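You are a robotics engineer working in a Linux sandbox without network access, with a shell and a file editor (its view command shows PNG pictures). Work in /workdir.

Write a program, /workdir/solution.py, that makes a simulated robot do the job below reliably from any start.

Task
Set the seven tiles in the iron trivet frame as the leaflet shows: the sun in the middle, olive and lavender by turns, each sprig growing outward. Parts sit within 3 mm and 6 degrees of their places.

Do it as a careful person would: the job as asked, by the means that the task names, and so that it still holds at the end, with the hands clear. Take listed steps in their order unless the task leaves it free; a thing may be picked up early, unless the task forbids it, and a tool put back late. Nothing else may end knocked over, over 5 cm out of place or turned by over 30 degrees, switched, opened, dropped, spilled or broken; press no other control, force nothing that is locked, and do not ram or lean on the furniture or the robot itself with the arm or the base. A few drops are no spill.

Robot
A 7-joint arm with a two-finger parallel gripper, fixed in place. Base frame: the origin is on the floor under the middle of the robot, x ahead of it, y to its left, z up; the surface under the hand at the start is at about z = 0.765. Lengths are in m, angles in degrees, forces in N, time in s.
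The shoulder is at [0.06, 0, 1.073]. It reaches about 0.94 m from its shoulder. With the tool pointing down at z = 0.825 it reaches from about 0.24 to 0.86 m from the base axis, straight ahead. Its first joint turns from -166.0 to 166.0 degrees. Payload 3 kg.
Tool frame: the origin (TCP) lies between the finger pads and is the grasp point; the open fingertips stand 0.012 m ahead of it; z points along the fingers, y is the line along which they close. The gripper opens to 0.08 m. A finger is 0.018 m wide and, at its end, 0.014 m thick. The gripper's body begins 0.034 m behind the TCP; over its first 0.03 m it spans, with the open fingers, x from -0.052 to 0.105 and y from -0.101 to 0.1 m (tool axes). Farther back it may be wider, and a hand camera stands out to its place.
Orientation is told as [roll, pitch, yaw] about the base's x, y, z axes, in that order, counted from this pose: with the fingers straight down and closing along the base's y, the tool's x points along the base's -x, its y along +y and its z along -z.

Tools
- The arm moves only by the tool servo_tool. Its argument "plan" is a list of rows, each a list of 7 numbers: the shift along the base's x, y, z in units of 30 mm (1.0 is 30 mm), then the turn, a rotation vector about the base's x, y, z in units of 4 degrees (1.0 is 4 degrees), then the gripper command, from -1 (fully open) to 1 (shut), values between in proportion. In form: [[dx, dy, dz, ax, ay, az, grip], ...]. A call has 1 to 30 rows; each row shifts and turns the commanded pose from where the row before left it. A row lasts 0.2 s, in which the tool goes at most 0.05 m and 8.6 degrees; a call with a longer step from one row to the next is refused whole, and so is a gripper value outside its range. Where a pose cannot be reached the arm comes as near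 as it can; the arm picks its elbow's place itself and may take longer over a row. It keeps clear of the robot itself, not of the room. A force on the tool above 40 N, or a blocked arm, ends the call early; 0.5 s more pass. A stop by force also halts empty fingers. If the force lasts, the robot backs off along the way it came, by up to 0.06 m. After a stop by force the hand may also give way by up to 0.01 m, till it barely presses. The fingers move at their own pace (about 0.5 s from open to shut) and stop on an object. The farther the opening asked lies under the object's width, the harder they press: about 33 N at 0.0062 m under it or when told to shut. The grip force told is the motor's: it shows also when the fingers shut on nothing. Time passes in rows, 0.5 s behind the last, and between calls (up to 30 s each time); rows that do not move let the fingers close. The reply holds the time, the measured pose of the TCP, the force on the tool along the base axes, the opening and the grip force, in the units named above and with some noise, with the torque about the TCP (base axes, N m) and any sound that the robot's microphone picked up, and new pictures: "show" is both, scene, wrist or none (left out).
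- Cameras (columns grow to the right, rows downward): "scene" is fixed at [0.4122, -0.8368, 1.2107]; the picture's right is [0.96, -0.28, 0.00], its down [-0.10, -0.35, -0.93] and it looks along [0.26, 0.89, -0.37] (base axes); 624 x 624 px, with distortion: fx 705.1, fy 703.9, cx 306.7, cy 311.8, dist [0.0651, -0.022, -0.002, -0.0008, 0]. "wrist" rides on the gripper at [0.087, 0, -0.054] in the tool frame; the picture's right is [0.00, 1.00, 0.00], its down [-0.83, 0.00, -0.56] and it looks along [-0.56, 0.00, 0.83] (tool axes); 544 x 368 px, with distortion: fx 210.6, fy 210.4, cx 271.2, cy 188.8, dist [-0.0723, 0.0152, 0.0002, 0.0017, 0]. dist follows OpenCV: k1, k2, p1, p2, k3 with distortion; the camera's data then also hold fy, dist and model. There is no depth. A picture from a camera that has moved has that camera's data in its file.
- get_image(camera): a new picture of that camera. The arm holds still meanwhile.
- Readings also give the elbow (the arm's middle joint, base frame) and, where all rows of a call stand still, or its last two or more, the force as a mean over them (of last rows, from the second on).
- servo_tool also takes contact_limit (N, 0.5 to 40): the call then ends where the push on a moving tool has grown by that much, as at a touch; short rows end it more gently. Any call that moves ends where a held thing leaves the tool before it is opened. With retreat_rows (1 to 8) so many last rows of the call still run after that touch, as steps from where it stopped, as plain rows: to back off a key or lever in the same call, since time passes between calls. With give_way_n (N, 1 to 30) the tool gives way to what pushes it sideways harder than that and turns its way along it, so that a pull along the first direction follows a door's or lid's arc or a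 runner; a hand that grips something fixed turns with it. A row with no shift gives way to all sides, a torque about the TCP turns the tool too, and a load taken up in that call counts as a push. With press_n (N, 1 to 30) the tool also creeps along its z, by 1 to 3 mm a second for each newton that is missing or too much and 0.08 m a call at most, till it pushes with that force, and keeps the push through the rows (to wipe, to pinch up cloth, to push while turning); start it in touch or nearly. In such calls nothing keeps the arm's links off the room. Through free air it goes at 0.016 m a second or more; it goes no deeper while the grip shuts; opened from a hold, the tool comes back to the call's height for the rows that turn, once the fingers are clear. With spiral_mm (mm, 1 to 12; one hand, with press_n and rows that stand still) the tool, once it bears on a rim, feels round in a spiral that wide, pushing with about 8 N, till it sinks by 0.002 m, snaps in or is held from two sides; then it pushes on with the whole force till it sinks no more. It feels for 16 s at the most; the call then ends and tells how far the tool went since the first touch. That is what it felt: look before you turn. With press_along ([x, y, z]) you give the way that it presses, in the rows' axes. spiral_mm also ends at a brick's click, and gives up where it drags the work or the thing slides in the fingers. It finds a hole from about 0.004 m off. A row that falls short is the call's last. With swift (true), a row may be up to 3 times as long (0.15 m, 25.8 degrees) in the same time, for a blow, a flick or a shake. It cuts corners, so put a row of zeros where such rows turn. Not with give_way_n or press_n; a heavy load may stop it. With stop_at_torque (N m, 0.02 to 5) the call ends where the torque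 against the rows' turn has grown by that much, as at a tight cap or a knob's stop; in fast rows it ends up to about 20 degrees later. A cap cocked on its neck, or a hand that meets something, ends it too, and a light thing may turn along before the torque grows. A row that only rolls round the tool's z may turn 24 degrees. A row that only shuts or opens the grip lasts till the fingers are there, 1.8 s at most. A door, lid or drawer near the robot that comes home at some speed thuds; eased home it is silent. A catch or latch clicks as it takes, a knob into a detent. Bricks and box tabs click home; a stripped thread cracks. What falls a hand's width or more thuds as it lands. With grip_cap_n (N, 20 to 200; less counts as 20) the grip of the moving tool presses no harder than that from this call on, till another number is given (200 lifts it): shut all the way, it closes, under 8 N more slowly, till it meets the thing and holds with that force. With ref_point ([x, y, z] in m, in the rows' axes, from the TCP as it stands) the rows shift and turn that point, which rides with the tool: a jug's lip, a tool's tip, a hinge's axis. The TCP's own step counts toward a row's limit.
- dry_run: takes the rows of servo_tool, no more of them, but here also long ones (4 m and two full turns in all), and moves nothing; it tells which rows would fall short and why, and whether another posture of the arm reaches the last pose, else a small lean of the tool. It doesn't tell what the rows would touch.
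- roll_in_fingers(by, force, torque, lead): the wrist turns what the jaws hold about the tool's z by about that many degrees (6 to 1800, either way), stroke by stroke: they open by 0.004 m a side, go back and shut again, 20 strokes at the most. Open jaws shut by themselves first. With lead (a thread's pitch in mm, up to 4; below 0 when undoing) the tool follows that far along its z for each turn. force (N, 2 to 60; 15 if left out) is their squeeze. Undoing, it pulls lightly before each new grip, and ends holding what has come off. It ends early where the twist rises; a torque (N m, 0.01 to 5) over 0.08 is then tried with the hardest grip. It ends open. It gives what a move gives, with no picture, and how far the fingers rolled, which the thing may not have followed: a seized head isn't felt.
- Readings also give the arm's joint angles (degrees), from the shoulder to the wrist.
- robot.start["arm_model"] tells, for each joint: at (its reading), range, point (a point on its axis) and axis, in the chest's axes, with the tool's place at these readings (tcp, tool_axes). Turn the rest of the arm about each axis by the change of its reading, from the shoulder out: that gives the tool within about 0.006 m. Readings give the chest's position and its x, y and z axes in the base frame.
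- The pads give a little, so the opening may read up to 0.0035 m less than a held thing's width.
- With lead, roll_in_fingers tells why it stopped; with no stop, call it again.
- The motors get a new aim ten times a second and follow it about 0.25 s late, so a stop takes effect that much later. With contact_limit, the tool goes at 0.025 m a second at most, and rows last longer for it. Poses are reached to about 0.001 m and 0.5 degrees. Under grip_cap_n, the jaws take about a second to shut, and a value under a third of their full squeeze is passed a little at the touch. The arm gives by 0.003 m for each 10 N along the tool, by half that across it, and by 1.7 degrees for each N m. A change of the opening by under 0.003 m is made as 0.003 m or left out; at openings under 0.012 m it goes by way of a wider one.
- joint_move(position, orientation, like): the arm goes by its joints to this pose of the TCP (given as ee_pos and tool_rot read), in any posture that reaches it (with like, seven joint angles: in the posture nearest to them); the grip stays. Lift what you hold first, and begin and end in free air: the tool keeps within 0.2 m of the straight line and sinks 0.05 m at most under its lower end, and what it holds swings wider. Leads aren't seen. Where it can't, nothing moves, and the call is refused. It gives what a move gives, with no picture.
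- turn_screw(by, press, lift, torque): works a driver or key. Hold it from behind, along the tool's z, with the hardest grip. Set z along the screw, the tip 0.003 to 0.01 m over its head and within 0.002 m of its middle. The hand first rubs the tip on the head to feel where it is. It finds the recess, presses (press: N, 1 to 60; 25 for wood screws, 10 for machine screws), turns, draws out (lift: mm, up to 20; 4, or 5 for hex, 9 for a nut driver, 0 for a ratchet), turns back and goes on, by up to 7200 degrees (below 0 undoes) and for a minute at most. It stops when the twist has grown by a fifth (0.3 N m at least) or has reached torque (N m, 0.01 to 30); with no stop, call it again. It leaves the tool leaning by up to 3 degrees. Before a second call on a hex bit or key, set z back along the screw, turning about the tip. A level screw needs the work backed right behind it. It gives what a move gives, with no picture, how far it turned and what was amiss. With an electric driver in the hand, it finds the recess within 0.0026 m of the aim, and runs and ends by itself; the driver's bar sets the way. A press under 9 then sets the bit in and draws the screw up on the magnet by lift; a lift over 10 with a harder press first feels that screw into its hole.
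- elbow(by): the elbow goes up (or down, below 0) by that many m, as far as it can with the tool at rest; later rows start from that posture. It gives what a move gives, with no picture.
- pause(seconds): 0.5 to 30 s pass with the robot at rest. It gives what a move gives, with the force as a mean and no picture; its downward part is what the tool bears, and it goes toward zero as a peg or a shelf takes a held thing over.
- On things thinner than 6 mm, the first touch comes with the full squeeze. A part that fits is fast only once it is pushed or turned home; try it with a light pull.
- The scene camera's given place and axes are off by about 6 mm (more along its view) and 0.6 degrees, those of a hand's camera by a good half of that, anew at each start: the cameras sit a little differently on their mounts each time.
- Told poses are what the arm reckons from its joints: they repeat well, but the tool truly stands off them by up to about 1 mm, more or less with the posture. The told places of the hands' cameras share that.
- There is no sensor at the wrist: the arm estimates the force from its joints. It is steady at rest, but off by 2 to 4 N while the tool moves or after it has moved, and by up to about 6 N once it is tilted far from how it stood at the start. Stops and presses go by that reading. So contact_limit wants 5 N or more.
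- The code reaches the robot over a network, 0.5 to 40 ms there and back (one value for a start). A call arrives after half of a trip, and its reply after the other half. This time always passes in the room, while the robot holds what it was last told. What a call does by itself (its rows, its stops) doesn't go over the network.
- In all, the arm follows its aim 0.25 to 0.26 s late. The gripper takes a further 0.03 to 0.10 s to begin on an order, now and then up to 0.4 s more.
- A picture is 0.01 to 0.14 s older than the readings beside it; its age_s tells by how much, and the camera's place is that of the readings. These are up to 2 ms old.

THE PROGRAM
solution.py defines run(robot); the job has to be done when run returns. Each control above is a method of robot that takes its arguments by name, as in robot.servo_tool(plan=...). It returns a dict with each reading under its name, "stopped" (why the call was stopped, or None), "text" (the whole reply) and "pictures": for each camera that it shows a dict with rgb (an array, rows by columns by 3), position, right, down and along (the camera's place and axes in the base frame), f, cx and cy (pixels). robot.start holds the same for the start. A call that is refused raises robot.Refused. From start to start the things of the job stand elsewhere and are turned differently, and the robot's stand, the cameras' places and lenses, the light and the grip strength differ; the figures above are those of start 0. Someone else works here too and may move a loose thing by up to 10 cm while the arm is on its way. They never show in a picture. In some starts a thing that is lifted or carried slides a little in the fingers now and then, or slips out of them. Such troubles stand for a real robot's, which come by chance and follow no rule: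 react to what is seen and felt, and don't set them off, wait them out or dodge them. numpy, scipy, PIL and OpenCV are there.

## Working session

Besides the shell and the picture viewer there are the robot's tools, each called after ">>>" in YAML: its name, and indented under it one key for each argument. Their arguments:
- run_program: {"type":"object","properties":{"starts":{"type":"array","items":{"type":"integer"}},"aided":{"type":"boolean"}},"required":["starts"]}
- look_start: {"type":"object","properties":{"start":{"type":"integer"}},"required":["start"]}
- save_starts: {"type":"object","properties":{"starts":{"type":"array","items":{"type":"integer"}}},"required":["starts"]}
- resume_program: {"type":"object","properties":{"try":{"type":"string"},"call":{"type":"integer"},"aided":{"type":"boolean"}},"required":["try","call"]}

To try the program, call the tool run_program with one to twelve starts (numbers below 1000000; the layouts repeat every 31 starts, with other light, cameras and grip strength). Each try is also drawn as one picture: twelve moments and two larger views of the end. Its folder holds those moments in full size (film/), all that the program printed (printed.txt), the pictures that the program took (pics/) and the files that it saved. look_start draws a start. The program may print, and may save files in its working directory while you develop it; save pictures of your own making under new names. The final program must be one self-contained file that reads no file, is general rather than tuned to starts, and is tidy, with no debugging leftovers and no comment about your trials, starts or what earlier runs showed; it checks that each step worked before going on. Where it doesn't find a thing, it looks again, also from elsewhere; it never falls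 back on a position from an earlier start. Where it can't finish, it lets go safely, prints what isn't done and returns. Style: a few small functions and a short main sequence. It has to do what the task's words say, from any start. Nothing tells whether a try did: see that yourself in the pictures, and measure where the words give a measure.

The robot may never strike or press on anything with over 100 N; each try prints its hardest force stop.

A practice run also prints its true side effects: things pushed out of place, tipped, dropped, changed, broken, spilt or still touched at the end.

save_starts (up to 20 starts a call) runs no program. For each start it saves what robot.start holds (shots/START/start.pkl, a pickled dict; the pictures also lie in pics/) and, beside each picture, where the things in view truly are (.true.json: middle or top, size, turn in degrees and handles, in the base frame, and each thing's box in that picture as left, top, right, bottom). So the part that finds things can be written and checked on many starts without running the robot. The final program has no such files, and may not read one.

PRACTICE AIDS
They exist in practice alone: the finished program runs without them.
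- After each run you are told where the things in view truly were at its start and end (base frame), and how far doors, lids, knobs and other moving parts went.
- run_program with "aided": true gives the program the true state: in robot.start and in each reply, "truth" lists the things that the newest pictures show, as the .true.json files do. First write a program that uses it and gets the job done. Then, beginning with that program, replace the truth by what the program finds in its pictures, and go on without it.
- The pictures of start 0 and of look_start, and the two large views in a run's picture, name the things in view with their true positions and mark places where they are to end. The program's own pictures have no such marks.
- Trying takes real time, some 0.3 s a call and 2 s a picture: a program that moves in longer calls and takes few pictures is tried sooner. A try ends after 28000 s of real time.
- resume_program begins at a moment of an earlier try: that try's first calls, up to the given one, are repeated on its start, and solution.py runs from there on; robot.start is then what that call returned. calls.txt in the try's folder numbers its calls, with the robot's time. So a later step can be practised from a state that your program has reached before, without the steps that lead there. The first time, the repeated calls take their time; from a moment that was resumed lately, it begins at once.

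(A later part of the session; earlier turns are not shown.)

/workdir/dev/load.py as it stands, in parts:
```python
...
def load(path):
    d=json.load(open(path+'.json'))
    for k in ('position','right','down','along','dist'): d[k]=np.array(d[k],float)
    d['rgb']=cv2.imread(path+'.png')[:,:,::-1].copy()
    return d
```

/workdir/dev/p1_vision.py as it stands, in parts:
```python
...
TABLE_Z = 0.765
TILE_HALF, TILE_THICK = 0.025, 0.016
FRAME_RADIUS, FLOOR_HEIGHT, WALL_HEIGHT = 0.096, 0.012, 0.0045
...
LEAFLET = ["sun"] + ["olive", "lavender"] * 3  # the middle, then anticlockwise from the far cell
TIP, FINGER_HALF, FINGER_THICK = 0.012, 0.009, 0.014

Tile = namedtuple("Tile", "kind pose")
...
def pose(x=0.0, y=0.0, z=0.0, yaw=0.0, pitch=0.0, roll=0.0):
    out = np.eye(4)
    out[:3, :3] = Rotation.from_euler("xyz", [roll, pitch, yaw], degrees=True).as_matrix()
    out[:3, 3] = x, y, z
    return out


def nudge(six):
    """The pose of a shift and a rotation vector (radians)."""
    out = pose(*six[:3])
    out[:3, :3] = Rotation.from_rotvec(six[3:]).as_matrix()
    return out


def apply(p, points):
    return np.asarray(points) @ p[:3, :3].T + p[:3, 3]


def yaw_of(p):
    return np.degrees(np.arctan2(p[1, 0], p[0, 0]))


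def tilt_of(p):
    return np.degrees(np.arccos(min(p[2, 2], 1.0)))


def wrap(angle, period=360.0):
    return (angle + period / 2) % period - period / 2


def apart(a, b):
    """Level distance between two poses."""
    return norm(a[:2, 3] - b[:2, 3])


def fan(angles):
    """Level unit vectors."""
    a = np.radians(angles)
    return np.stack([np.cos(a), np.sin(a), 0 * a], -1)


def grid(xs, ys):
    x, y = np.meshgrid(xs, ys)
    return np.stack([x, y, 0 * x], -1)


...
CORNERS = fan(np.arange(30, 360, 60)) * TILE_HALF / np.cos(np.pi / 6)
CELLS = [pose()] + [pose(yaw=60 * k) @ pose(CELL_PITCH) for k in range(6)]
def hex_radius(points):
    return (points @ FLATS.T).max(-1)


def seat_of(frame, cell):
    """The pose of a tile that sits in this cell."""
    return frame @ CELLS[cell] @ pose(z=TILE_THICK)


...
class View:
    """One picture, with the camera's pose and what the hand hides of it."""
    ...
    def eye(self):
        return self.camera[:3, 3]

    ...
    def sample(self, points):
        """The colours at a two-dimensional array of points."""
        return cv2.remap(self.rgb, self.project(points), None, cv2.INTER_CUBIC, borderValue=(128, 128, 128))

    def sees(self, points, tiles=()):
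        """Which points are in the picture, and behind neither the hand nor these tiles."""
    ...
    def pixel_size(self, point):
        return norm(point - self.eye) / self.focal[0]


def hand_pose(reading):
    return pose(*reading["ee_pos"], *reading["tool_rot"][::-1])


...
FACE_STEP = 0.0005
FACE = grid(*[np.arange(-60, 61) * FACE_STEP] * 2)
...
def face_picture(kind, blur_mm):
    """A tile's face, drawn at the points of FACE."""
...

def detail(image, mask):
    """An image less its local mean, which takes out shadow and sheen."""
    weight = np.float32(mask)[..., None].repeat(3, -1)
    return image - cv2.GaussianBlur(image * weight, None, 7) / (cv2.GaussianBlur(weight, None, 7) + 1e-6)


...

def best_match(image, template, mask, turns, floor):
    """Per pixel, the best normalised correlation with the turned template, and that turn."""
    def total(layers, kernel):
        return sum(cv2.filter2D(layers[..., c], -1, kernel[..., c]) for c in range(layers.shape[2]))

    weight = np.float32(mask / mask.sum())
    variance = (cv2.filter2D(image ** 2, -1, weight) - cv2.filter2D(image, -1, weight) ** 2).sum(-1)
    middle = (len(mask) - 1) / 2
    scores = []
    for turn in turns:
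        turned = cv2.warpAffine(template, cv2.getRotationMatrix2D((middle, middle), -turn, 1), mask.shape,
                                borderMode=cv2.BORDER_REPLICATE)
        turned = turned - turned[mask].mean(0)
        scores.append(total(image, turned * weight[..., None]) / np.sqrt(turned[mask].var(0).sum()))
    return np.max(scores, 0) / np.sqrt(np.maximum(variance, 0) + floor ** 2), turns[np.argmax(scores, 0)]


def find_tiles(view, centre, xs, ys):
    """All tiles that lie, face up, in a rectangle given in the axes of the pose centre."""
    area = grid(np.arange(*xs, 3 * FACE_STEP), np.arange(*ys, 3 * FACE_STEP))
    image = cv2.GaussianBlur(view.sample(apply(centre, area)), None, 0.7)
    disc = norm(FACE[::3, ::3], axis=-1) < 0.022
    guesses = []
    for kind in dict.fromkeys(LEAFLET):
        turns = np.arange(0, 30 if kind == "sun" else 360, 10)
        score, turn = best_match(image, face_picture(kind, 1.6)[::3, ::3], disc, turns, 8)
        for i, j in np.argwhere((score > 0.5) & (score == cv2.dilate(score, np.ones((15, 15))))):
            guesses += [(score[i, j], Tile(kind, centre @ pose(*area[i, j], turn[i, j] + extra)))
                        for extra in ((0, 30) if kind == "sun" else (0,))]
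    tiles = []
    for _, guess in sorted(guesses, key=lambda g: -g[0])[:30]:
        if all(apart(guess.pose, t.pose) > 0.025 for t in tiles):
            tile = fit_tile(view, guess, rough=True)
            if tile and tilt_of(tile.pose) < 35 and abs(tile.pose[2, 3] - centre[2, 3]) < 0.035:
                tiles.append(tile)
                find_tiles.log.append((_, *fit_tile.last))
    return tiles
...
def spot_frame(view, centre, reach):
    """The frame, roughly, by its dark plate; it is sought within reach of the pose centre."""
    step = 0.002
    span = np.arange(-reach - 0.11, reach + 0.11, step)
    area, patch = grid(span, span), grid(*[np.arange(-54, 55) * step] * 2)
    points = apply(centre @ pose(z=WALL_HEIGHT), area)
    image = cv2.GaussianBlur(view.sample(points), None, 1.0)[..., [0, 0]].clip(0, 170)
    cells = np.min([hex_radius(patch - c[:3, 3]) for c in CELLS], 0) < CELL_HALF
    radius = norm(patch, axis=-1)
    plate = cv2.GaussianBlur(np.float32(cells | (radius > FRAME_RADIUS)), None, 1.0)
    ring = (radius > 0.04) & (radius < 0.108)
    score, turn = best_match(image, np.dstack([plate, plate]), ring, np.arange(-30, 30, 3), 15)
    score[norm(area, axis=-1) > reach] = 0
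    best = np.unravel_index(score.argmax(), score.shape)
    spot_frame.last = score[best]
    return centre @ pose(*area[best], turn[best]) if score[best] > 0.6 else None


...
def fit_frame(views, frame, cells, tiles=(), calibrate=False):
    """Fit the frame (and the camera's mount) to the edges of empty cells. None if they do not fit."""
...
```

```bash
cd /workdir/dev; python3 - <<'EOF'
s=open('p1_vision.py').read()
a=s.index('def detail('); b=s.index('def best_match(')
s=s[:a]+'''def detail(image, mask, blur_mm):
    """The masked image, blurred, less its local mean: that takes out shadow and sheen."""
    weight = np.float32(mask)[..., None].repeat(3, -1)
    fine, mean = (cv2.GaussianBlur(image * weight, None, mm / 0.5) / (cv2.GaussianBlur(weight, None, mm / 0.5) + 1e-6)
                  for mm in (blur_mm, 3 + 2 * blur_mm))
    return fine - mean


def fit_tile(view, tile):
    """Slide, turn and tilt the drawn face onto the picture. None if it does not match."""
    at = tile.pose
    pixel = view.pixel_size(at[:3, 3])
    drawn = face_picture(tile.kind, round(900 * pixel, 1))
    face = hex_radius(FACE) < TILE_HALF - max(0.001, 1.5 * pixel)
    for blur in (2.5, 2.5, 2.5, 1.5, 1.5, 0.8, 0.8, 0.3, 0.3, 0.3):
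        points = apply(at, FACE)
        mask = face & view.sees(points)
        if mask.sum() < 0.6 * face.sum() or tilt_of(at) > 45:
            return None
        model = detail(drawn, mask, blur)
        seen = detail(view.sample(points), mask, blur)[mask].ravel()
        ray = FACE - apply(inv(at), view.eye)
        dy, dx = np.gradient(drawn, FACE_STEP, axis=(0, 1))
        slope = np.stack([dx, dy, -(dx * ray[..., :1] + dy * ray[..., 1:2]) / ray[..., 2:]], -1)
        motions = np.concatenate([slope, np.cross(FACE[:, :, None], slope)], -1).astype(np.float32)
        free = [0, 1, 5] if blur > 2 else list(range(6))
        terms = [model, detail(cv2.Laplacian(drawn, -1), mask, blur)] + [detail(-motions[..., k], mask, blur) for k in free]
        terms = np.column_stack([t[mask].ravel() for t in terms])
        gain, _, *step = solution = np.linalg.lstsq(terms, seen, rcond=None)[0]
        if not gain > 0.1:
            return None
        at = at @ nudge(np.eye(6)[:, free] @ step / max(gain, 0.7 * seen.std() / terms[:, 0].std()))
    match = np.corrcoef(terms[:, :2] @ solution[:2], seen)[0, 1]
    fit_tile.last = match, gain
    return Tile(tile.kind, at) if match > 0.7 else None


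'''+s[b:]
s=s.replace(', rough=True','')
open('p1_vision.py','w').write(s)
EOF
cat > t3.py <<'EOF'
from p1_vision import *
import pickle, json, time
np.set_printoptions(precision=1,suppress=True,linewidth=200)
def tp(t): return pose(t['centre'][0],t['centre'][1],t['foot_top_z'][1],t['yaw']+90)
def err(tile,T):
    t=min((t for t in T if t['name'].endswith(' tile')),key=lambda t:apart(tp(t),tile.pose))
    d=tile.pose[:3,3]-tp(t)[:3,3]
    return '%s/%s d=%s yaw %.1f tilt %.1f'%(tile.kind,t['name'][:3],d*1e3,wrap(yaw_of(tile.pose)-yaw_of(tp(t)),60 if tile.kind=='sun' else 360),tilt_of(tile.pose))
rng=np.random.default_rng(0)
for st,z in ((0,.7785),(23,.7778),(16,.7771)):
    L=pickle.load(open(f'../runs/005_start{st}/log.pkl','rb'))
    F=[r for r in L if r['tag']=='frame']
    t=[t for t in F[-1]['truth'] if 'frame' in t['name']][0]
    f0=pose(*t['centre'][:2],z,t['yaw']+90)
    fr,mount=fit_frame([View(F[k],'wrist') for k in (1,2,3,6,7)],f0,range(7),calibrate=True)
    for r in (L[0],L[2]):
        v=View(r,'wrist',mount); t0=time.time(); find_tiles.log=[]
        tiles=find_tiles(v,f0@pose(z=.012),(-.3,.28),(-.42,.42))
        print('survey',time.time()-t0)
        for t,l in zip(tiles,find_tiles.log): print('   ',err(t,r['truth']),np.array(l)*100)
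    for r in L:
        if r['tag'].endswith('tile') and abs(r['ee_pos'][2]-.84)<.003:
            v=View(r,'wrist',mount)
            t=min((t for t in r['truth'] if t['name']==r['tag']),key=lambda t:np.linalg.norm(np.array(t['centre'])[:2]-v.hand[:2,3]))
            t0=time.time()
            tile=fit_tile(v,Tile(r['tag'].split()[0],tp(t)))
            msg=(tile and err(tile,r['truth']),np.array(fit_tile.last)*100,round(time.time()-t0,2))
            ok=[]
            for d in (.002,.004,.006):
              n=0
              for k in range(5):
                u=rng.normal(size=3); u*=d/norm(u)
                g=tile and fit_tile(v,Tile(tile.kind,tile.pose@pose(*u,rng.normal()*3)))
                n+=bool(g) and norm(g.pose[:3,3]-tile.pose[:3,3])<.0002
              ok.append(int(n))
            print('  close',*msg,ok)
EOF
python3 t3.py
```

```text
survey 9.78338623046875
    lavender/lav d=[0.8 1.  1.1] yaw -0.4 tilt 0.6 [94.6 96.6 66.7]
    lavender/lav d=[ 4.   1.3 -0.2] yaw -0.8 tilt 2.4 [91.  95.2 69.8]
    olive/oli d=[ 3.2 -3.2 -3.2] yaw -0.9 tilt 1.0 [90.8 90.  76.4]
    sun/sun d=[ 1.4 -1.9 -2.1] yaw -0.8 tilt 1.1 [89.3 75.6 82.6]
    olive/oli d=[ 3.4  2.8 -3.2] yaw -0.5 tilt 1.3 [88.4 89.4 47.5]
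survey 9.497886657714844
    olive/oli d=[2.4 1.2 0.7] yaw -0.3 tilt 0.3 [94.5 96.7 75.6]
    lavender/lav d=[ 6.6  2.8 -0.6] yaw -0.7 tilt 1.4 [91.8 94.1 60.7]
    lavender/lav d=[3.5 1.1 1. ] yaw -0.3 tilt 0.7 [91.5 95.6 74.1]
    sun/sun d=[ 0.8 -1.4 -0.3] yaw -0.6 tilt 0.6 [89.7 89.5 82.2]
    olive/oli d=[ 3.5 -4.3 -2. ] yaw -0.7 tilt 0.3 [89.5 91.2 61.2]
  close sun/sun d=[ 1.3 -0.7  1.4] yaw -0.6 tilt 0.3 [95.4 85.5] 0.28 [5, 5, 5]
  close olive/oli d=[1.7 0.1 0.7] yaw -0.7 tilt 0.3 [96.2 80.8] 0.29 [5, 5, 5]
  close lavender/lav d=[2.6 0.1 0.5] yaw -0.5 tilt 0.9 [97.5 87. ] 0.29 [5, 5, 3]
  close olive/oli d=[2.6 0.2 1.2] yaw -0.4 tilt 0.7 [95.8 83. ] 0.27 [5, 5, 5]
  close lavender/lav d=[2.1 0.4 1.1] yaw 0.2 tilt 1.0 [97.2 83.2] 0.29 [5, 5, 4]
survey 9.810535907745361
    olive/oli d=[-2.1  1.7 -3.3] yaw -0.2 tilt 0.5 [93.  91.6 64.1]
    lavender/lav d=[-1.3 -0.3  0.9] yaw -0.3 tilt 0.8 [92.  95.9 55.2]
    olive/oli d=[ 4.3 -1.5 -5.6] yaw -0.4 tilt 0.6 [91.9 89.9 64.1]
    lavender/lav d=[-1.  -1.5  0.6] yaw 0.2 tilt 0.6 [89.6 94.  67.2]
    sun/sun d=[ 0.9 -1.4 -3.2] yaw -0.4 tilt 1.4 [84.4 74.2 67.3]
survey 9.37735390663147
    olive/oli d=[ 3.3 -1.2 -2.1] yaw -0.3 tilt 0.4 [92.2 91.1 60.9]
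    lavender/lav d=[-0.7 -1.7  1.4] yaw -0.1 tilt 0.3 [91.3 94.2 70.1]
    sun/sun d=[-0.3 -0.6 -0.2] yaw -0.4 tilt 0.4 [86.  89.7 76.6]
  close sun/sun d=[-1.  -0.6  0.5] yaw -0.3 tilt 0.6 [95.5 83.4] 0.28 [5, 5, 5]
  close lavender/lav d=[-0.4  0.3 -0.1] yaw -0.1 tilt 0.6 [96.7 81. ] 0.28 [5, 5, 3]
survey 9.512800216674805
    lavender/lav d=[1.6 5.6 4.8] yaw -0.2 tilt 1.8 [94.5 93.8 55.4]
    lavender/lav d=[-1.4  2.   1. ] yaw 0.2 tilt 1.0 [93.4 92.5 56.8]
    olive/oli d=[-0.1 -2.7 -6.3] yaw 0.2 tilt 0.9 [87.  86.9 62.8]
    sun/sun d=[ 0.3  1.4 -1.1] yaw -0.3 tilt 0.6 [84.2 71.3 73.5]
    olive/oli d=[ 0.9  2.4 -1.5] yaw 0.4 tilt 0.2 [81.  85.2 36.2]
survey 9.467426776885986
    olive/oli d=[ 1.2  1.9 -0.3] yaw 0.7 tilt 0.6 [92.8 94.9 77.3]
    lavender/lav d=[-2.6  1.   1.8] yaw 0.5 tilt 0.4 [91.4 93.3 68.5]
    lavender/lav d=[ 1.9  1.5 -0.6] yaw -0.2 tilt 0.5 [91.  92.3 65.6]
    sun/sun d=[ 0.4  1.3 -0.8] yaw -0.5 tilt 0.5 [88.8 87.7 79. ]
    olive/oli d=[-0.1 -0.4 -2.2] yaw -0.4 tilt 0.5 [88.  89.4 66.5]
  close sun/sun d=[1.1 1.5 0.2] yaw -0.4 tilt 0.7 [94.1 81.8] 0.28 [5, 5, 5]
  close olive/oli d=[-0.2  1.8  0.1] yaw 0.2 tilt 0.9 [95.5 78.8] 0.28 [5, 5, 5]
  close lavender/lav d=[ 0.9  1.7 -0.9] yaw -0.1 tilt 0.5 [96.  84.8] 0.28 [5, 5, 3]
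  close olive/oli d=[ 1.7  1.6 -0.6] yaw -0.1 tilt 0.5 [95.5 83.6] 0.28 [5, 5, 5]
  close lavender/lav d=[-0.7  1.7 -0.3] yaw 0.3 tilt 0.8 [96.1 82.7] 0.27 [5, 5, 3]
```

```bash
cd /workdir/dev; python3 - <<'EOF'
s=open('p1_vision.py').read()
s=s.replace("round(900 * pixel, 1)","round(max(0.2, 750 * pixel), 1)")
s=s.replace("""    for blur in (2.5, 2.5, 2.5, 1.5, 1.5, 0.8, 0.8, 0.3, 0.3, 0.3):
""","""    for blur in [2.5] * 3 + [1.5] * 2 + [0.8] * 2 + [0.3] * 3 * int(pixel < 0.001):
""")
s=s.replace("(score > 0.5) & (score ==","(score > 0.6) & (score ==").replace("[:30]:","[:20]:")
s=s.replace("if score[best] > 0.6 else None","if score[best] > 0.5 else None")
s=s.replace("""TIP, FINGER_HALF, FINGER_THICK = 0.012, 0.009, 0.014
""","""
SHOULDER = np.array([0.06, 0.0, 1.073])
TIP, FINGER_HALF, FINGER_THICK = 0.012, 0.009, 0.014
WIDE, AJAR, EASED = 0.08, 0.064, 0.056  # jaw openings: to look, to go round a tile, to let go
DEEP, SHALLOW = 0.008, 0.003  # how far the fingertips reach below a tile's face
CARRY = 0.032
WORK_AREA = (-0.32, 0.25), (-0.42, 0.42)  # about the frame; farther back stands the leaflet
""")
open('p1_vision.py','w').write(s)
EOF
cat > p2_job.py <<'EOF'


# ------------------------------------------------------------------ motion

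class Retry(Exception):
    """A step did not work; the job goes on from a fresh look."""


def raised(p, height):
    return pose(z=height) @ p


def bearing(p):
    return np.degrees(np.arctan2(p[1, 3] - SHOULDER[1], p[0, 3] - SHOULDER[0]))


def wrist_turn(hand):
    """The hand's yaw against the arm, unwrapped about the middle of the last joint's range."""
    return wrap(yaw_of(hand) - bearing(hand) - 45) + 45


def stretch(hand):
    """The distance from shoulder to wrist, as a share of what the arm can span."""
    x, y, z = apply(inv(hand), SHOULDER)
    return np.hypot(np.hypot(x, y) - 0.088, z - 0.207) / 0.719


def in_reach(hand):
    return stretch(hand) < 0.99 and -112 < wrist_turn(hand) < 198


def drawn_in(hand):
    """This pose, moved toward the robot as far as it takes to reach it easily."""
    for _ in range(60):
        if stretch(hand) < 0.98:
            break
        hand = pose(*-0.005 * fan(bearing(hand))) @ hand
    return hand


class Arm:
    def __init__(self, robot):
        self.robot, self.reading = robot, robot.start
        self.aim = self.pose
        self.grip = -1.0
        self.hold = None  # the held tile, in the hand's axes
        self.mount = np.eye(4)

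    @property
    def pose(self):
        return hand_pose(self.reading)

    def rows_to(self, goal, step):
        turn = wrist_turn(goal) - wrist_turn(self.aim) + wrap(bearing(goal) - bearing(self.aim))
        lean = Rotation.from_matrix((pose(yaw=-turn) @ goal @ inv(self.aim))[:3, :3]).as_rotvec(degrees=True)
        shift = goal[:3, 3] - self.aim[:3, 3]
        count = int(max(norm(shift) / step, (abs(turn) + norm(lean)) / 7)) + 1
        share = np.linspace(0, 1, count + 1)[:, None]
        path = Rotation.from_euler("z", share * turn, degrees=True) * Rotation.from_rotvec(share * lean, degrees=True)
        turns = (path[1:] * path[:-1].inv()).as_rotvec(degrees=True)
        return [[*map(float, shift / count / 0.03), *map(float, t / 4), self.grip] for t in turns]

    def move(self, goal, step=0.03, feel=False):
        """Go straight to the goal. With feel, a touch ends the move; tells whether one did."""
        rows = self.rows_to(goal, step) + [[0.0] * 6 + [self.grip]]
        for first in range(0, len(rows), 30):
            self.reading = self.robot.servo_tool(plan=rows[first:first + 30], **({"contact_limit": 7} if feel else {}))
            if self.reading["stopped"]:
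                break
        stopped, miss = self.reading["stopped"], inv(goal) @ self.pose
        if stopped or norm(miss[:3, 3]) > 0.005:
            self.aim = self.pose
        else:  # joint friction leaves a small error, which the next move makes up for
            self.aim = goal @ nudge(0.6 * np.r_[miss[:3, 3], Rotation.from_matrix(miss[:3, :3]).as_rotvec()])
        if self.hold and not self.holds():
            self.hold = None
            raise Retry("the tile slipped from the fingers")
        if not (feel and stopped) and norm(miss[:3, 3]) > 0.005:
            raise Retry(f"the hand did not arrive ({stopped})")
        return bool(stopped)

    def settle(self, goal, within=0.0003):
        for _ in range(6):
            self.move(goal, 0.004)
            if apart(self.pose, goal) < within and abs(self.pose[2, 3] - goal[2, 3]) < 0.0005:
                break

    def jaws(self, opening):
        grip = 1 - 2 * opening / WIDE
        if grip != self.grip:
            self.grip = grip
            self.reading = self.robot.servo_tool(plan=[[0.0] * 6 + [grip]])

    def holds(self):
        return abs(self.reading["finger_gap"] - 2 * TILE_HALF) < 0.004

    def look(self):
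        self.reading = self.robot.get_image(camera="wrist")
        return View(self.reading, "wrist", self.mount)

    def look_at(self, spot, height, turn=0.0):
        """Look steeply down on a spot, with the TCP this high above it."""
        hand = pose(*spot[:3, 3], bearing(spot) + turn) @ pose(0.067 - 0.35 * height, 0, height)
        self.move(drawn_in(hand))
        return self.look()


# ------------------------------------------------------------ choosing grips

def grip_on_tile(side, lean, depth):
    """The hand, in a tile's axes, with its pads on two opposite flats."""
    drop = depth - FINGER_HALF * abs(np.sin(np.radians(lean)))
    return pose(z=-drop, yaw=30 + 60 * side, pitch=lean) @ pose(z=TIP)


def fingertips(hand, opening):
    ys = opening / 2 + np.array([0, FINGER_THICK / 2, FINGER_THICK])
    return apply(hand @ pose(z=-TIP), grid([-FINGER_HALF, 0, FINGER_HALF], np.r_[-ys, ys]).reshape(-1, 3))


def hand_body(hand):
    corners = [[x, y, 0.034] for x in (-0.032, 0.032) for y in (-0.1, 0.1)]
    return apply(hand, corners + [[0.052, 0, 0.034], [-0.105, -0.02, 0.04], [-0.105, 0.02, 0.04]])


def finger_room(hand, opening, tiles, frame):
    """How far the fingertips keep off the table, the frame and these tiles."""
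    tips = fingertips(hand, opening)
    x, y, z = apply(inv(frame), tips).T
    gaps = [z + FLOOR_HEIGHT, np.maximum(np.hypot(x, y) - FRAME_RADIUS, z - WALL_HEIGHT)]
    for local in (apply(inv(t.pose), tips) for t in tiles):
        gaps.append(np.maximum(hex_radius(local) - TILE_HALF, local[:, 2]))
    return np.min(gaps)


# --------------------------------------------------------------------- job

class Job:
    def __init__(self, robot):
        self.arm = Arm(robot)
        self.frame = self.bench = None  # the frame now, and as it first stood
        self.done = set()
        self.loose = []
        self.tried = []  # hand poses already used for the present cell
        self.let_go_at = None

    def seated(self):
        return [Tile(LEAFLET[c], seat_of(self.frame, c)) for c in self.done]

    def empty_cells(self):
        return [c for c in range(len(CELLS)) if c not in self.done]

    def search_frame(self):
        """Look for the empty frame from here, then from all round the robot."""
        table = pose(0.45, 0, TABLE_Z + FLOOR_HEIGHT)
        here = bearing(self.arm.pose)
        for way in [None] + sorted((0, 45, -45, 80, -80), key=lambda a: abs(a - here)):
            if way is not None:
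                self.arm.move(pose(SHOULDER[0], yaw=way) @ pose(0.45, 0, 1.07))
            frame = spot_frame(self.arm.look(), table, 0.75)
            for height in (0.24, 0.12):
                if frame is None or stretch(raised(frame, 0.05)) > 1:
                    break
                self.bench = frame if self.bench is None else self.bench
                view = self.arm.look_at(frame, height)
                frame = spot_frame(view, frame, 0.15)
            else:
                fit = frame is not None and fit_frame([view], frame, self.empty_cells())
                if fit:
                    return fit[0] @ pose(yaw=60 * round(wrap(bearing(self.bench) - yaw_of(fit[0])) / 60))
        raise Retry("the frame is not to be seen")

    def prepare(self):
        """Find the frame, feel how high its floor is, and calibrate the camera on it."""
        arm, self.bench = self.arm, None
        frame = self.search_frame()
        arm.move(raised(frame, TIP + 0.02))
        arm.jaws(0.0)
        arm.move(raised(frame, TIP + 0.007), 0.004, feel=True)
        touched = arm.move(raised(frame, TIP - 0.006), 0.001, feel=True)
        frame[2, 3] = arm.pose[2, 3] - TIP
        arm.move(raised(frame, 0.05))
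        arm.jaws(WIDE)
        views = [arm.look_at(frame, *place) for place in ((0.06, -60), (0.12, 0), (0.06, 50), (0.08, 120))]
        fit = fit_frame(views, frame, self.empty_cells(), calibrate=True)
        if not (touched and fit and apart(fit[0], frame) < 0.009):
            raise Retry("the frame did not stay in its place")
        self.frame, arm.mount = fit
        self.bench = pose(*self.bench[:2, 3], frame[2, 3], yaw_of(self.frame))

    def refind_frame(self, view):
        """Follow the frame if it has been moved. Tells whether it is in this picture."""
        frame = spot_frame(view, self.frame, 0.15)
        if frame is None:
            return False
        if apart(frame, self.frame) > 0.005 or abs(wrap(yaw_of(frame) - yaw_of(self.frame))) > 4:
            self.frame = frame
        fit = self.empty_cells() and fit_frame([view], self.frame, self.empty_cells(), self.seated())
        if fit:
            self.frame = fit[0]
        return True

    def survey(self, kind):
        """Note the loose tiles, from one viewpoint after another until one of this kind is seen."""
        places = [(0.05, 0, 0), (0.08, 0.15, 0), (0.08, -0.15, 0), (-0.12, 0, 0), (0, 0.15, 70), (0, -0.15, 70),
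                  (0, -0.15, 170), (0, 0.15, -70), (-0.15, 0.15, 40), (-0.15, -0.15, 40)]
        places = [(self.bench @ pose(x, y), 0.24, turn) for x, y, turn in places]
        if self.let_go_at is not None:
            places[:0] = [(self.let_go_at, 0.2, 0), (self.let_go_at, 0.2, 70)]
        self.loose, self.let_go_at = [], None
        for place in places:
            view = self.arm.look_at(*place)
            self.refind_frame(view)
            for tile in find_tiles(view, raised(self.bench, TILE_THICK - 0.002), *WORK_AREA):
                known = [t for t in self.loose + self.seated() if norm(t.pose[:3, 3] - tile.pose[:3, 3]) < 0.012]
                if not known and all(apart(t.pose, tile.pose) > 0.025 for t in self.loose):
                    self.loose.append(tile)
            if any(t.kind == kind for t in self.loose):
                return
        raise Retry(f"no loose {kind} tile is to be seen")

    def awkward(self, hand):
        """What a hand pose costs; 100 or more if it will not do."""
        body = apply(inv(self.bench), hand_body(hand))
        fails = not in_reach(hand) or body[:, 2].min() < TILE_THICK + 0.002
        near_leaflet = max(0.0, (body[:, 0] - body[:, 2] / 2).max() - 0.22)
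        return 100 * fails + 60 * near_leaflet + 30 * max(0.0, stretch(hand) - 0.96) + abs(wrist_turn(hand) - 20) / 200

    def can_seat(self, hand):
        return tilt_of(hand) < 13 and self.awkward(hand) < 100

    def boxed_in(self, hand):
        """Whether the fingers would come down on seated tiles."""
        return finger_room(hand, EASED, self.seated(), self.frame) < 0.002

    def grip_cost(self, tile, side, lean, depth, cell):
        grip = grip_on_tile(side, lean, depth)
        start, end = tile.pose @ grip, seat_of(self.frame, cell) @ grip
        others = [t for t in self.loose if norm(t.pose[:3, 3] - tile.pose[:3, 3]) > 0.015] + self.seated()
        room = finger_room(start, AJAR, others, self.frame)
        cost = self.awkward(start) + abs(lean) / 10 + 2 * (depth == SHALLOW) + 1000 * np.clip(0.004 - room, 0, 0.02)
        cost += 4 * sum(apart(h, start) < 0.02 and abs(wrap(yaw_of(h) - yaw_of(start))) < 25 for h in self.tried)
        direct = self.can_seat(end) and (depth == SHALLOW or not self.boxed_in(end))
        cost += self.awkward(end) if direct else 8
        return cost - 30 * (apart(tile.pose, self.frame) < FRAME_RADIUS + TILE_HALF)

    def choose_grip(self, cell):
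        """The best loose tile for this cell and the grip on it; one that lies on the frame goes first."""
        tiles = [t for t in self.loose if t.kind == LEAFLET[cell]]
        if LEAFLET[cell] == "sun":
            tiles = [Tile(t.kind, t.pose @ pose(yaw=turn)) for t in tiles for turn in range(0, 360, 60)]
        styles = [(lean, DEEP) for lean in (0, 6, -6, 12, -12, 18, -18, 24, -24, 30, -30, 36, -36)]
        styles += [(lean, SHALLOW) for lean in (0, 6, -6)]
        options = [(t, side, *style) for t in tiles for side in range(6) for style in styles]
        tile, *style = min(options, key=lambda option: self.grip_cost(*option, cell))
        grip = grip_on_tile(*style)
        if self.awkward(tile.pose @ grip) >= 100:
            raise Retry(f"the {tile.kind} tile is out of reach")
        return tile, grip

    def pick(self, cell):
        arm = self.arm
        tile, grip = self.choose_grip(cell)
        self.tried.append(tile.pose @ grip)
        arm.move(raised(tile.pose @ grip, 0.055))
        seen = fit_tile(arm.look(), tile)
        if not seen:
            raise Retry(f"the {tile.kind} tile is not to be made out from here")
        tile = levelled(seen)
        arm.jaws(AJAR)
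        arm.move(raised(tile.pose @ grip, 0.02))
        if arm.move(tile.pose @ grip, 0.004, feel=True):
            raise Retry("a finger touched something beside the tile")
        tile = levelled(fit_tile(arm.look(), tile) or tile)
        arm.settle(tile.pose @ grip, 0.001)
        arm.jaws(0.0)
        self.let_go_at = tile.pose
        if not arm.holds():
            raise Retry("the jaws did not close on two flats")
        arm.hold = Tile(tile.kind, inv(grip))
        arm.move(raised(arm.pose, CARRY), 0.012)

    def check_hold(self, view):
        """Measure how the tile sits in the fingers; under glare, the last measure stands."""
        held = fit_tile(view, Tile(self.arm.hold.kind, view.hand @ self.arm.hold.pose))
        if held:
            self.arm.hold = Tile(held.kind, inv(view.hand) @ held.pose)
        return Tile(self.arm.hold.kind, view.hand @ self.arm.hold.pose)

    def hand_for(self, tile_pose):
        return tile_pose @ inv(self.arm.hold.pose)

    def aim_at(self, cell):
        """Hold the tile just past its cell and measure both; the hand pose that seats it."""
        for look in range(2):
            goal = self.hand_for(seat_of(self.frame, cell))
            if not self.can_seat(goal):
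                raise Retry("the tile needs another grip")
            if look:
                return goal
            self.arm.move(drawn_in(pose(*0.05 * fan(yaw_of(goal))) @ raised(goal, CARRY)))
            view = self.arm.look()
            in_the_way = self.seated() + [self.check_hold(view)]
            fit = fit_frame([view], self.frame, self.empty_cells(), in_the_way)
            fit = fit and fit_frame([view], fit[0], [cell], in_the_way)
            if not fit:
                raise Retry("the cell is not where it was")
            self.frame = fit[0]

    def insert(self, cell):
        """Lower the tile until it, or a finger on a neighbour, touches; let go if it is in its cell."""
        arm = self.arm
        for _ in range(4):
            goal = self.aim_at(cell)
            rest = 0.0
            if self.boxed_in(goal):
                rest = max(0.0, seat_of(self.frame, cell)[2, 3] - fingertips(goal, EASED)[:, 2].min())
            if rest > WALL_HEIGHT + 0.001:
                raise Retry("the tile needs a shallower grip")
            mouth = WALL_HEIGHT + 0.002
            arm.move(raised(goal, CARRY))
            if not arm.move(raised(goal, mouth), 0.004, feel=True):
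                self.check_hold(arm.look())
                goal = self.hand_for(seat_of(self.frame, cell))
                arm.settle(raised(goal, mouth))
                arm.move(raised(goal, -0.003), 0.001, feel=True)
                if arm.pose[2, 3] - goal[2, 3] < rest + 0.0015:
                    return self.release()
            arm.move(raised(goal, CARRY), 0.012)
        raise Retry("the tile does not go into its cell")

    def release(self):
        arm = self.arm
        self.let_go_at, arm.hold = arm.pose @ arm.hold.pose, None
        arm.jaws(EASED)
        arm.move(raised(arm.pose, 0.045), 0.012)
        arm.jaws(WIDE)

    def put_down(self):
        """Lay the held tile on the free table before the frame, to be taken anew."""
        arm = self.arm
        self.check_hold(arm.look())
        spots = [self.bench @ pose(-0.2, y, TILE_THICK - FLOOR_HEIGHT) for y in (0, 0.1, -0.1)]
        spot = max(spots, key=lambda s: min([0.1] + [apart(s, t.pose) for t in self.loose] + [apart(s, self.frame) - 0.06]))
        turn = bearing(spot) - bearing(arm.pose)
        goal = self.hand_for(pose(*spot[:3, 3], yaw_of(arm.pose @ arm.hold.pose) + turn))
        arm.move(raised(goal, max(CARRY + FLOOR_HEIGHT, arm.pose[2, 3] - goal[2, 3])))
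        if not arm.move(raised(goal, 0.005), 0.004, feel=True):
            arm.move(raised(goal, -0.004), 0.001, feel=True)
        self.release()

    def recover(self):
        """After a failed step: end with open, empty fingers above the things."""
        arm = self.arm
        for _ in range(3):
            try:
                if arm.hold:
                    arm.move(raised(arm.pose, max(0.0, self.frame[2, 3] + 0.05 - arm.pose[2, 3])), 0.012)
                    self.put_down()
                if arm.reading["finger_gap"] > 0.01:
                    arm.jaws(min(WIDE, max(EASED, arm.reading["finger_gap"] + 0.004)))
                else:
                    self.let_go_at = pose(*arm.pose[:2, 3], TABLE_Z + 0.024)
                arm.move(raised(arm.pose, max(0.0, TABLE_Z + 0.09 - arm.pose[2, 3])), 0.012)
                return arm.jaws(WIDE)
            except Retry as why:
                print("while letting go:", why)

    def sits_right(self, view, cell):
        """Whether the right tile lies on this cell's floor; None if it cannot be made out."""
        seat = seat_of(self.frame, cell)
        tile = fit_tile(view, Tile(LEAFLET[cell], seat))
        if not tile:
            return None
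        off = inv(seat) @ tile.pose
        return bool(apply(off, CORNERS)[:, 2].max() < 0.0025 and norm(off[:2, 3]) < 0.003 and abs(yaw_of(off)) < 6)

    def inspect(self, cell):
        turn = wrist_turn(self.arm.pose)
        for turn in (turn, 0, 90, 170):
            verdict = self.sits_right(self.arm.look_at(seat_of(self.frame, cell), 0.05, turn), cell)
            if verdict is not None:
                return verdict
        return False

    def set_tile(self, cell):
        self.survey(LEAFLET[cell])
        self.pick(cell)
        self.insert(cell)
        if not self.inspect(cell):
            raise Retry("the tile is not down in its cell")
        self.done.add(cell)
        self.tried, self.let_go_at = [], None
        print(f"set tile {cell + 1} of 7 ({LEAFLET[cell]})")

    def check_all(self):
        """Look the whole trivet over; a cell that is not right counts as empty again."""
        self.refind_frame(self.arm.look_at(self.frame, 0.2))
        view = self.arm.look_at(self.frame, 0.07)
        self.done = {c for c in sorted(self.done) if self.sits_right(view, c) or self.inspect(c)}
        if self.empty_cells():
            raise Retry("not every tile sits right")


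def levelled(tile):
    """A tile that lies flat, without the noise in its measured tilt."""
    return Tile(tile.kind, pose(*tile.pose[:3, 3], yaw_of(tile.pose))) if tilt_of(tile.pose) < 3 else tile


def run(robot):
    job = Job(robot)
    finished, failures = False, 0
    while not finished and failures < 12:
        try:
            if job.frame is None:
                job.prepare()
            while job.empty_cells():
                job.set_tile(job.empty_cells()[0])
                failures = 0
            job.check_all()
            finished = True
        except (Retry, robot.Refused) as why:
            print("trying again:", why)
            failures += 1
            job.recover()
    job.arm.move(drawn_in(raised(job.arm.pose, 0.1)))
    print("all seven tiles are set" if finished else f"not done: {[LEAFLET[c] for c in job.empty_cells()]}")
EOF
cat > p3_dev.py <<'EOF'


# ---- development wrapper (not part of the final program)
import pickle, time
np.set_printoptions(precision=1, suppress=True, linewidth=200)
_LOG = []
def _tp(t): return pose(t['centre'][0], t['centre'][1], t['foot_top_z'][1], t['yaw'] + 90)
def _wrap(cls, name, after):
    f = getattr(cls, name)
    def g(self, *a, **k):
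        try:
            r = f(self, *a, **k)
        except Retry:
            after(self, 'RAISED', *a, **k); raise
        after(self, r, *a, **k); return r
    setattr(cls, name, g)
def _six(p): return np.r_[p[:3, 3] * 1e3, Rotation.from_matrix(p[:3, :3]).as_euler('xyz', degrees=True)]
def _mv(self, r, goal, step=0.03, feel=False):
    rd = self.reading
    print('  %6.1f move' % rd['time'], (goal[:3, 3] * 1e3), 'wt %.0f' % wrist_turn(goal), 'err', (self.pose[:3, 3] - goal[:3, 3]) * 1e3, 'feel' * feel, r, 'gap', rd['finger_gap'], rd['ft_force'], (rd['stopped'] or '')[:110], rd.get('sound', ''))
_wrap(Arm, 'move', _mv)
def _lk(self, r):
    _LOG.append(dict(self.reading, mount=self.mount, hold=self.hold and tuple(self.hold)))
    print('  %6.1f look #%d' % (self.reading['time'], len(_LOG) - 1))
_wrap(Arm, 'look', _lk)
_wrap(Arm, 'jaws', lambda s, r, o: print('  %6.1f jaws' % s.reading['time'], o, s.reading['finger_gap'], s.reading['gripper_force']))
def _truth(s): return [t for t in s.arm.reading.get('truth', []) if t['name'].endswith(' tile')]
def _near(s, p):
    T = _truth(s)
    if not T: return ''
    t = min(T, key=lambda t: norm(_tp(t)[:3, 3] - p[:3, 3]))
    return 'truth %s d=%s dyaw %.1f tilt %s' % (t['name'][:3], (p[:3, 3] - _tp(t)[:3, 3]) * 1e3, wrap(yaw_of(p) - yaw_of(_tp(t)), 60 if 'sun' in t['name'] else 360), t['tilt'])
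_wrap(Job, 'prepare', lambda s, r: print('PREP', r, s.frame is not None and _six(s.frame), _six(s.arm.mount), getattr(fit_frame, 'last', 0)))
_wrap(Job, 'survey', lambda s, r, k: print('SURVEY', k, _six(s.frame), 'spot %.2f' % spot_frame.last, *['\n      %s %s %s' % (t.kind, _six(t.pose), _near(s, t.pose)) for t in s.loose]))
_wrap(Job, 'choose_grip', lambda s, r, c: print('GRIP', c, r if r == 'RAISED' else (_six(r[0].pose), _six(r[1]))))
_wrap(Job, 'check_hold', lambda s, r, v: print('HOLD', _six(s.arm.hold.pose), np.array(fit_tile.last) * 100, _near(s, r.pose)))
_wrap(Job, 'aim_at', lambda s, r, c: print('AIM', c, _six(s.frame), fit_frame.last))
_wrap(Job, 'refind_frame', lambda s, r, v: print('REFIND', r, _six(s.frame), '%.2f' % spot_frame.last, fit_frame.last))
_ft = fit_tile
def fit_tile(view, tile):
    r = _ft(view, tile); fit_tile.res = r
    return r
fit_tile.last = (0, 0)
_wrap(Job, 'sits_right', lambda s, r, v, c: print('SITS', c, r, fit_tile.res and (_six(inv(seat_of(s.frame, c)) @ fit_tile.res.pose), np.array(fit_tile.last) * 100, _near(s, fit_tile.res.pose))))
_run = run
def run(robot):
    try:
        _run(robot)
    finally:
        pickle.dump(_LOG, open('log.pkl', 'wb'))
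        print('\n' * 3 + ' ' * 1800)
EOF
cat > build.sh <<'EOF'
#!/bin/bash
cd /workdir/dev
cat p1_vision.py p2_job.py > core.py
if [ "$1" = dev ]; then cat core.py p3_dev.py > ../solution.py; else cp core.py ../solution.py; fi
python3 -m py_compile ../solution.py && wc -l ../solution.py
EOF
chmod +x build.sh; ./build.sh dev
```

```text
839 ../solution.py
```

>>> run_program:
  starts: [0]
  aided: true

```text
start 0: the program crashed; ended at 0 s after 1 calls; force stops 0; side effects: none; picture: runs/006_start0/film.png
truly, at the start (base frame, m): iron trivet frame middle [0.62, -0.042, 0.773], turned -91.0 degrees; sun tile middle [0.636, -0.21, 0.781], turned -81.0 degrees; olive tile middle [0.583, 0.135, 0.781], turned -41.0 degrees; lavender tile middle [0.564, -0.262, 0.781], turned -161.0 degrees; olive tile middle [0.704, -0.268, 0.781], turned 24.0 degrees; lavender tile middle [0.673, 0.171, 0.781], turned 35.0 degrees; olive tile middle [0.776, -0.216, 0.781], turned -66.0 degrees; lavender tile middle [0.767, 0.151, 0.781], turned 18.0 degrees
truly, at the end (base frame, m): iron trivet frame middle [0.62, -0.042, 0.773], turned -91.0 degrees; sun tile middle [0.636, -0.21, 0.781], turned -81.0 degrees; olive tile middle [0.583, 0.135, 0.781], turned -41.0 degrees; lavender tile middle [0.564, -0.262, 0.781], turned -161.0 degrees; olive tile middle [0.704, -0.268, 0.781], turned 24.0 degrees; lavender tile middle [0.673, 0.171, 0.781], turned 35.0 degrees; olive tile middle [0.776, -0.216, 0.781], turned -66.0 degrees; lavender tile middle [0.767, 0.151, 0.781], turned 18.0 degrees
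                                                                                                                                                                                                                                                                                                                                                                                                                                                                                                                                                                                                                                                                                                                                                                                                                                                                                                                                                                                                                                                                                                                                                                                                                                                                                                                                                                                                       
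Traceback (most recent call last):
  File "solution.py", line 836, in run
    _run(robot)
    ~~~~^^^^^^^
  File "solution.py", line 777, in run
    job.prepare()
    ~~~~~~~~~~~^^
  File "solution.py", line 800, in g
    r = f(self, *a, **k)
  File "solution.py", line 537, in prepare
    frame = self.search_frame()
  File "solution.py", line 521, in search_frame
    frame = spot_frame(self.arm.look(), table, 0.75)
                       ~~~~~~~~~~~~~^^
  File "solution.py", line 800, in g
    r = f(self, *a, **k)
  File "solution.py", line 460, in look
    return View(self.reading, "wrist", self.mount)
  File "solution.py", line 118, in __init__
    self.hand, self.gap = hand_pose(reading), reading["finger_gap"]
                          ~~~~~~~~~^^^^^^^^^
  File "solution.py", line 158, in hand_pose
    return pose(*reading["ee_pos"], *reading["tool_rot"][::-1])
                 ~~~~~~~^^^^^^^^^^
KeyError: 'ee_pos'
```

```bash
cd /workdir/dev; sed -i 's/self.reading = self.robot.get_image(camera="wrist")/self.reading = self.robot.servo_tool(plan=[[0.0] * 6 + [self.grip]], show="wrist")/' p2_job.py; sed -i "s/print('\\\\n' \* 3 + ' ' \* 1800)/print('\\\\n' * 2000)/" p3_dev.py; tail -3 p3_dev.py; ./build.sh dev
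```

```text
    finally:
        pickle.dump(_LOG, open('log.pkl', 'wb'))
        print('\n' * 2000)
839 ../solution.py
```

>>> run_program:
  starts: [0]
  aided: true

```text
start 0: the program ran to its end; ended at 407 s after 246 calls; force stops 0; side effects: none; picture: runs/007_start0/film.png
truly, at the start (base frame, m): iron trivet frame middle [0.62, -0.042, 0.773], turned -91.0 degrees; sun tile middle [0.636, -0.21, 0.781], turned -81.0 degrees; olive tile middle [0.583, 0.135, 0.781], turned -41.0 degrees; lavender tile middle [0.564, -0.262, 0.781], turned -161.0 degrees; olive tile middle [0.704, -0.268, 0.781], turned 24.0 degrees; lavender tile middle [0.673, 0.171, 0.781], turned 35.0 degrees; olive tile middle [0.776, -0.216, 0.781], turned -66.0 degrees; lavender tile middle [0.767, 0.151, 0.781], turned 18.0 degrees
truly, at the end (base frame, m): iron trivet frame middle [0.62, -0.042, 0.773], turned -91.0 degrees; sun tile middle [0.62, -0.042, 0.785], turned -91.0 degrees; olive tile middle [0.592, -0.088, 0.785], turned 148.0 degrees; lavender tile middle [0.648, 0.005, 0.785], turned -32.0 degrees; olive tile middle [0.594, 0.006, 0.785], turned 29.0 degrees; lavender tile middle [0.566, -0.041, 0.785], turned 89.0 degrees; olive tile middle [0.675, -0.043, 0.785], turned -91.0 degrees; lavender tile middle [0.647, -0.09, 0.785], turned -151.0 degrees; painted tile tray middle [0.67, -0.239, 0.771], turned -91.0 degrees; painted tile tray middle [0.678, 0.153, 0.771], turned -91.0 degrees; trivet leaflet middle [0.98, -0.066, 0.898], turned -94.0 degrees
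')
SITS 4 True (array([-1. , -0.4, -0.2, -0.1, -2. ,  0.2]), array([97.1, 84.5]), 'truth lav d=[1.9 0.5 1.4] dyaw 0.1 tilt 0')
SITS 5 True (array([-0.7,  1. , -0.8,  0.7,  0.4, -0.3]), array([97.7, 82.3]), 'truth oli d=[ 2.5 -0.4  0.8] dyaw 0.7 tilt 0')
SITS 6 True (array([ 0.7,  0.9, -0.1,  0.4,  0.6,  0.4]), array([97.6, 83.9]), 'truth lav d=[1.8 0.2 1.5] dyaw 0.3 tilt 0')
   406.7 move [663.7 -45.  948.7] wt 0 err [ 0.4 -0.1  0.3]  False gap 0.0801 [-1.9, 1.4, 0.3]  
all seven tiles are set
```

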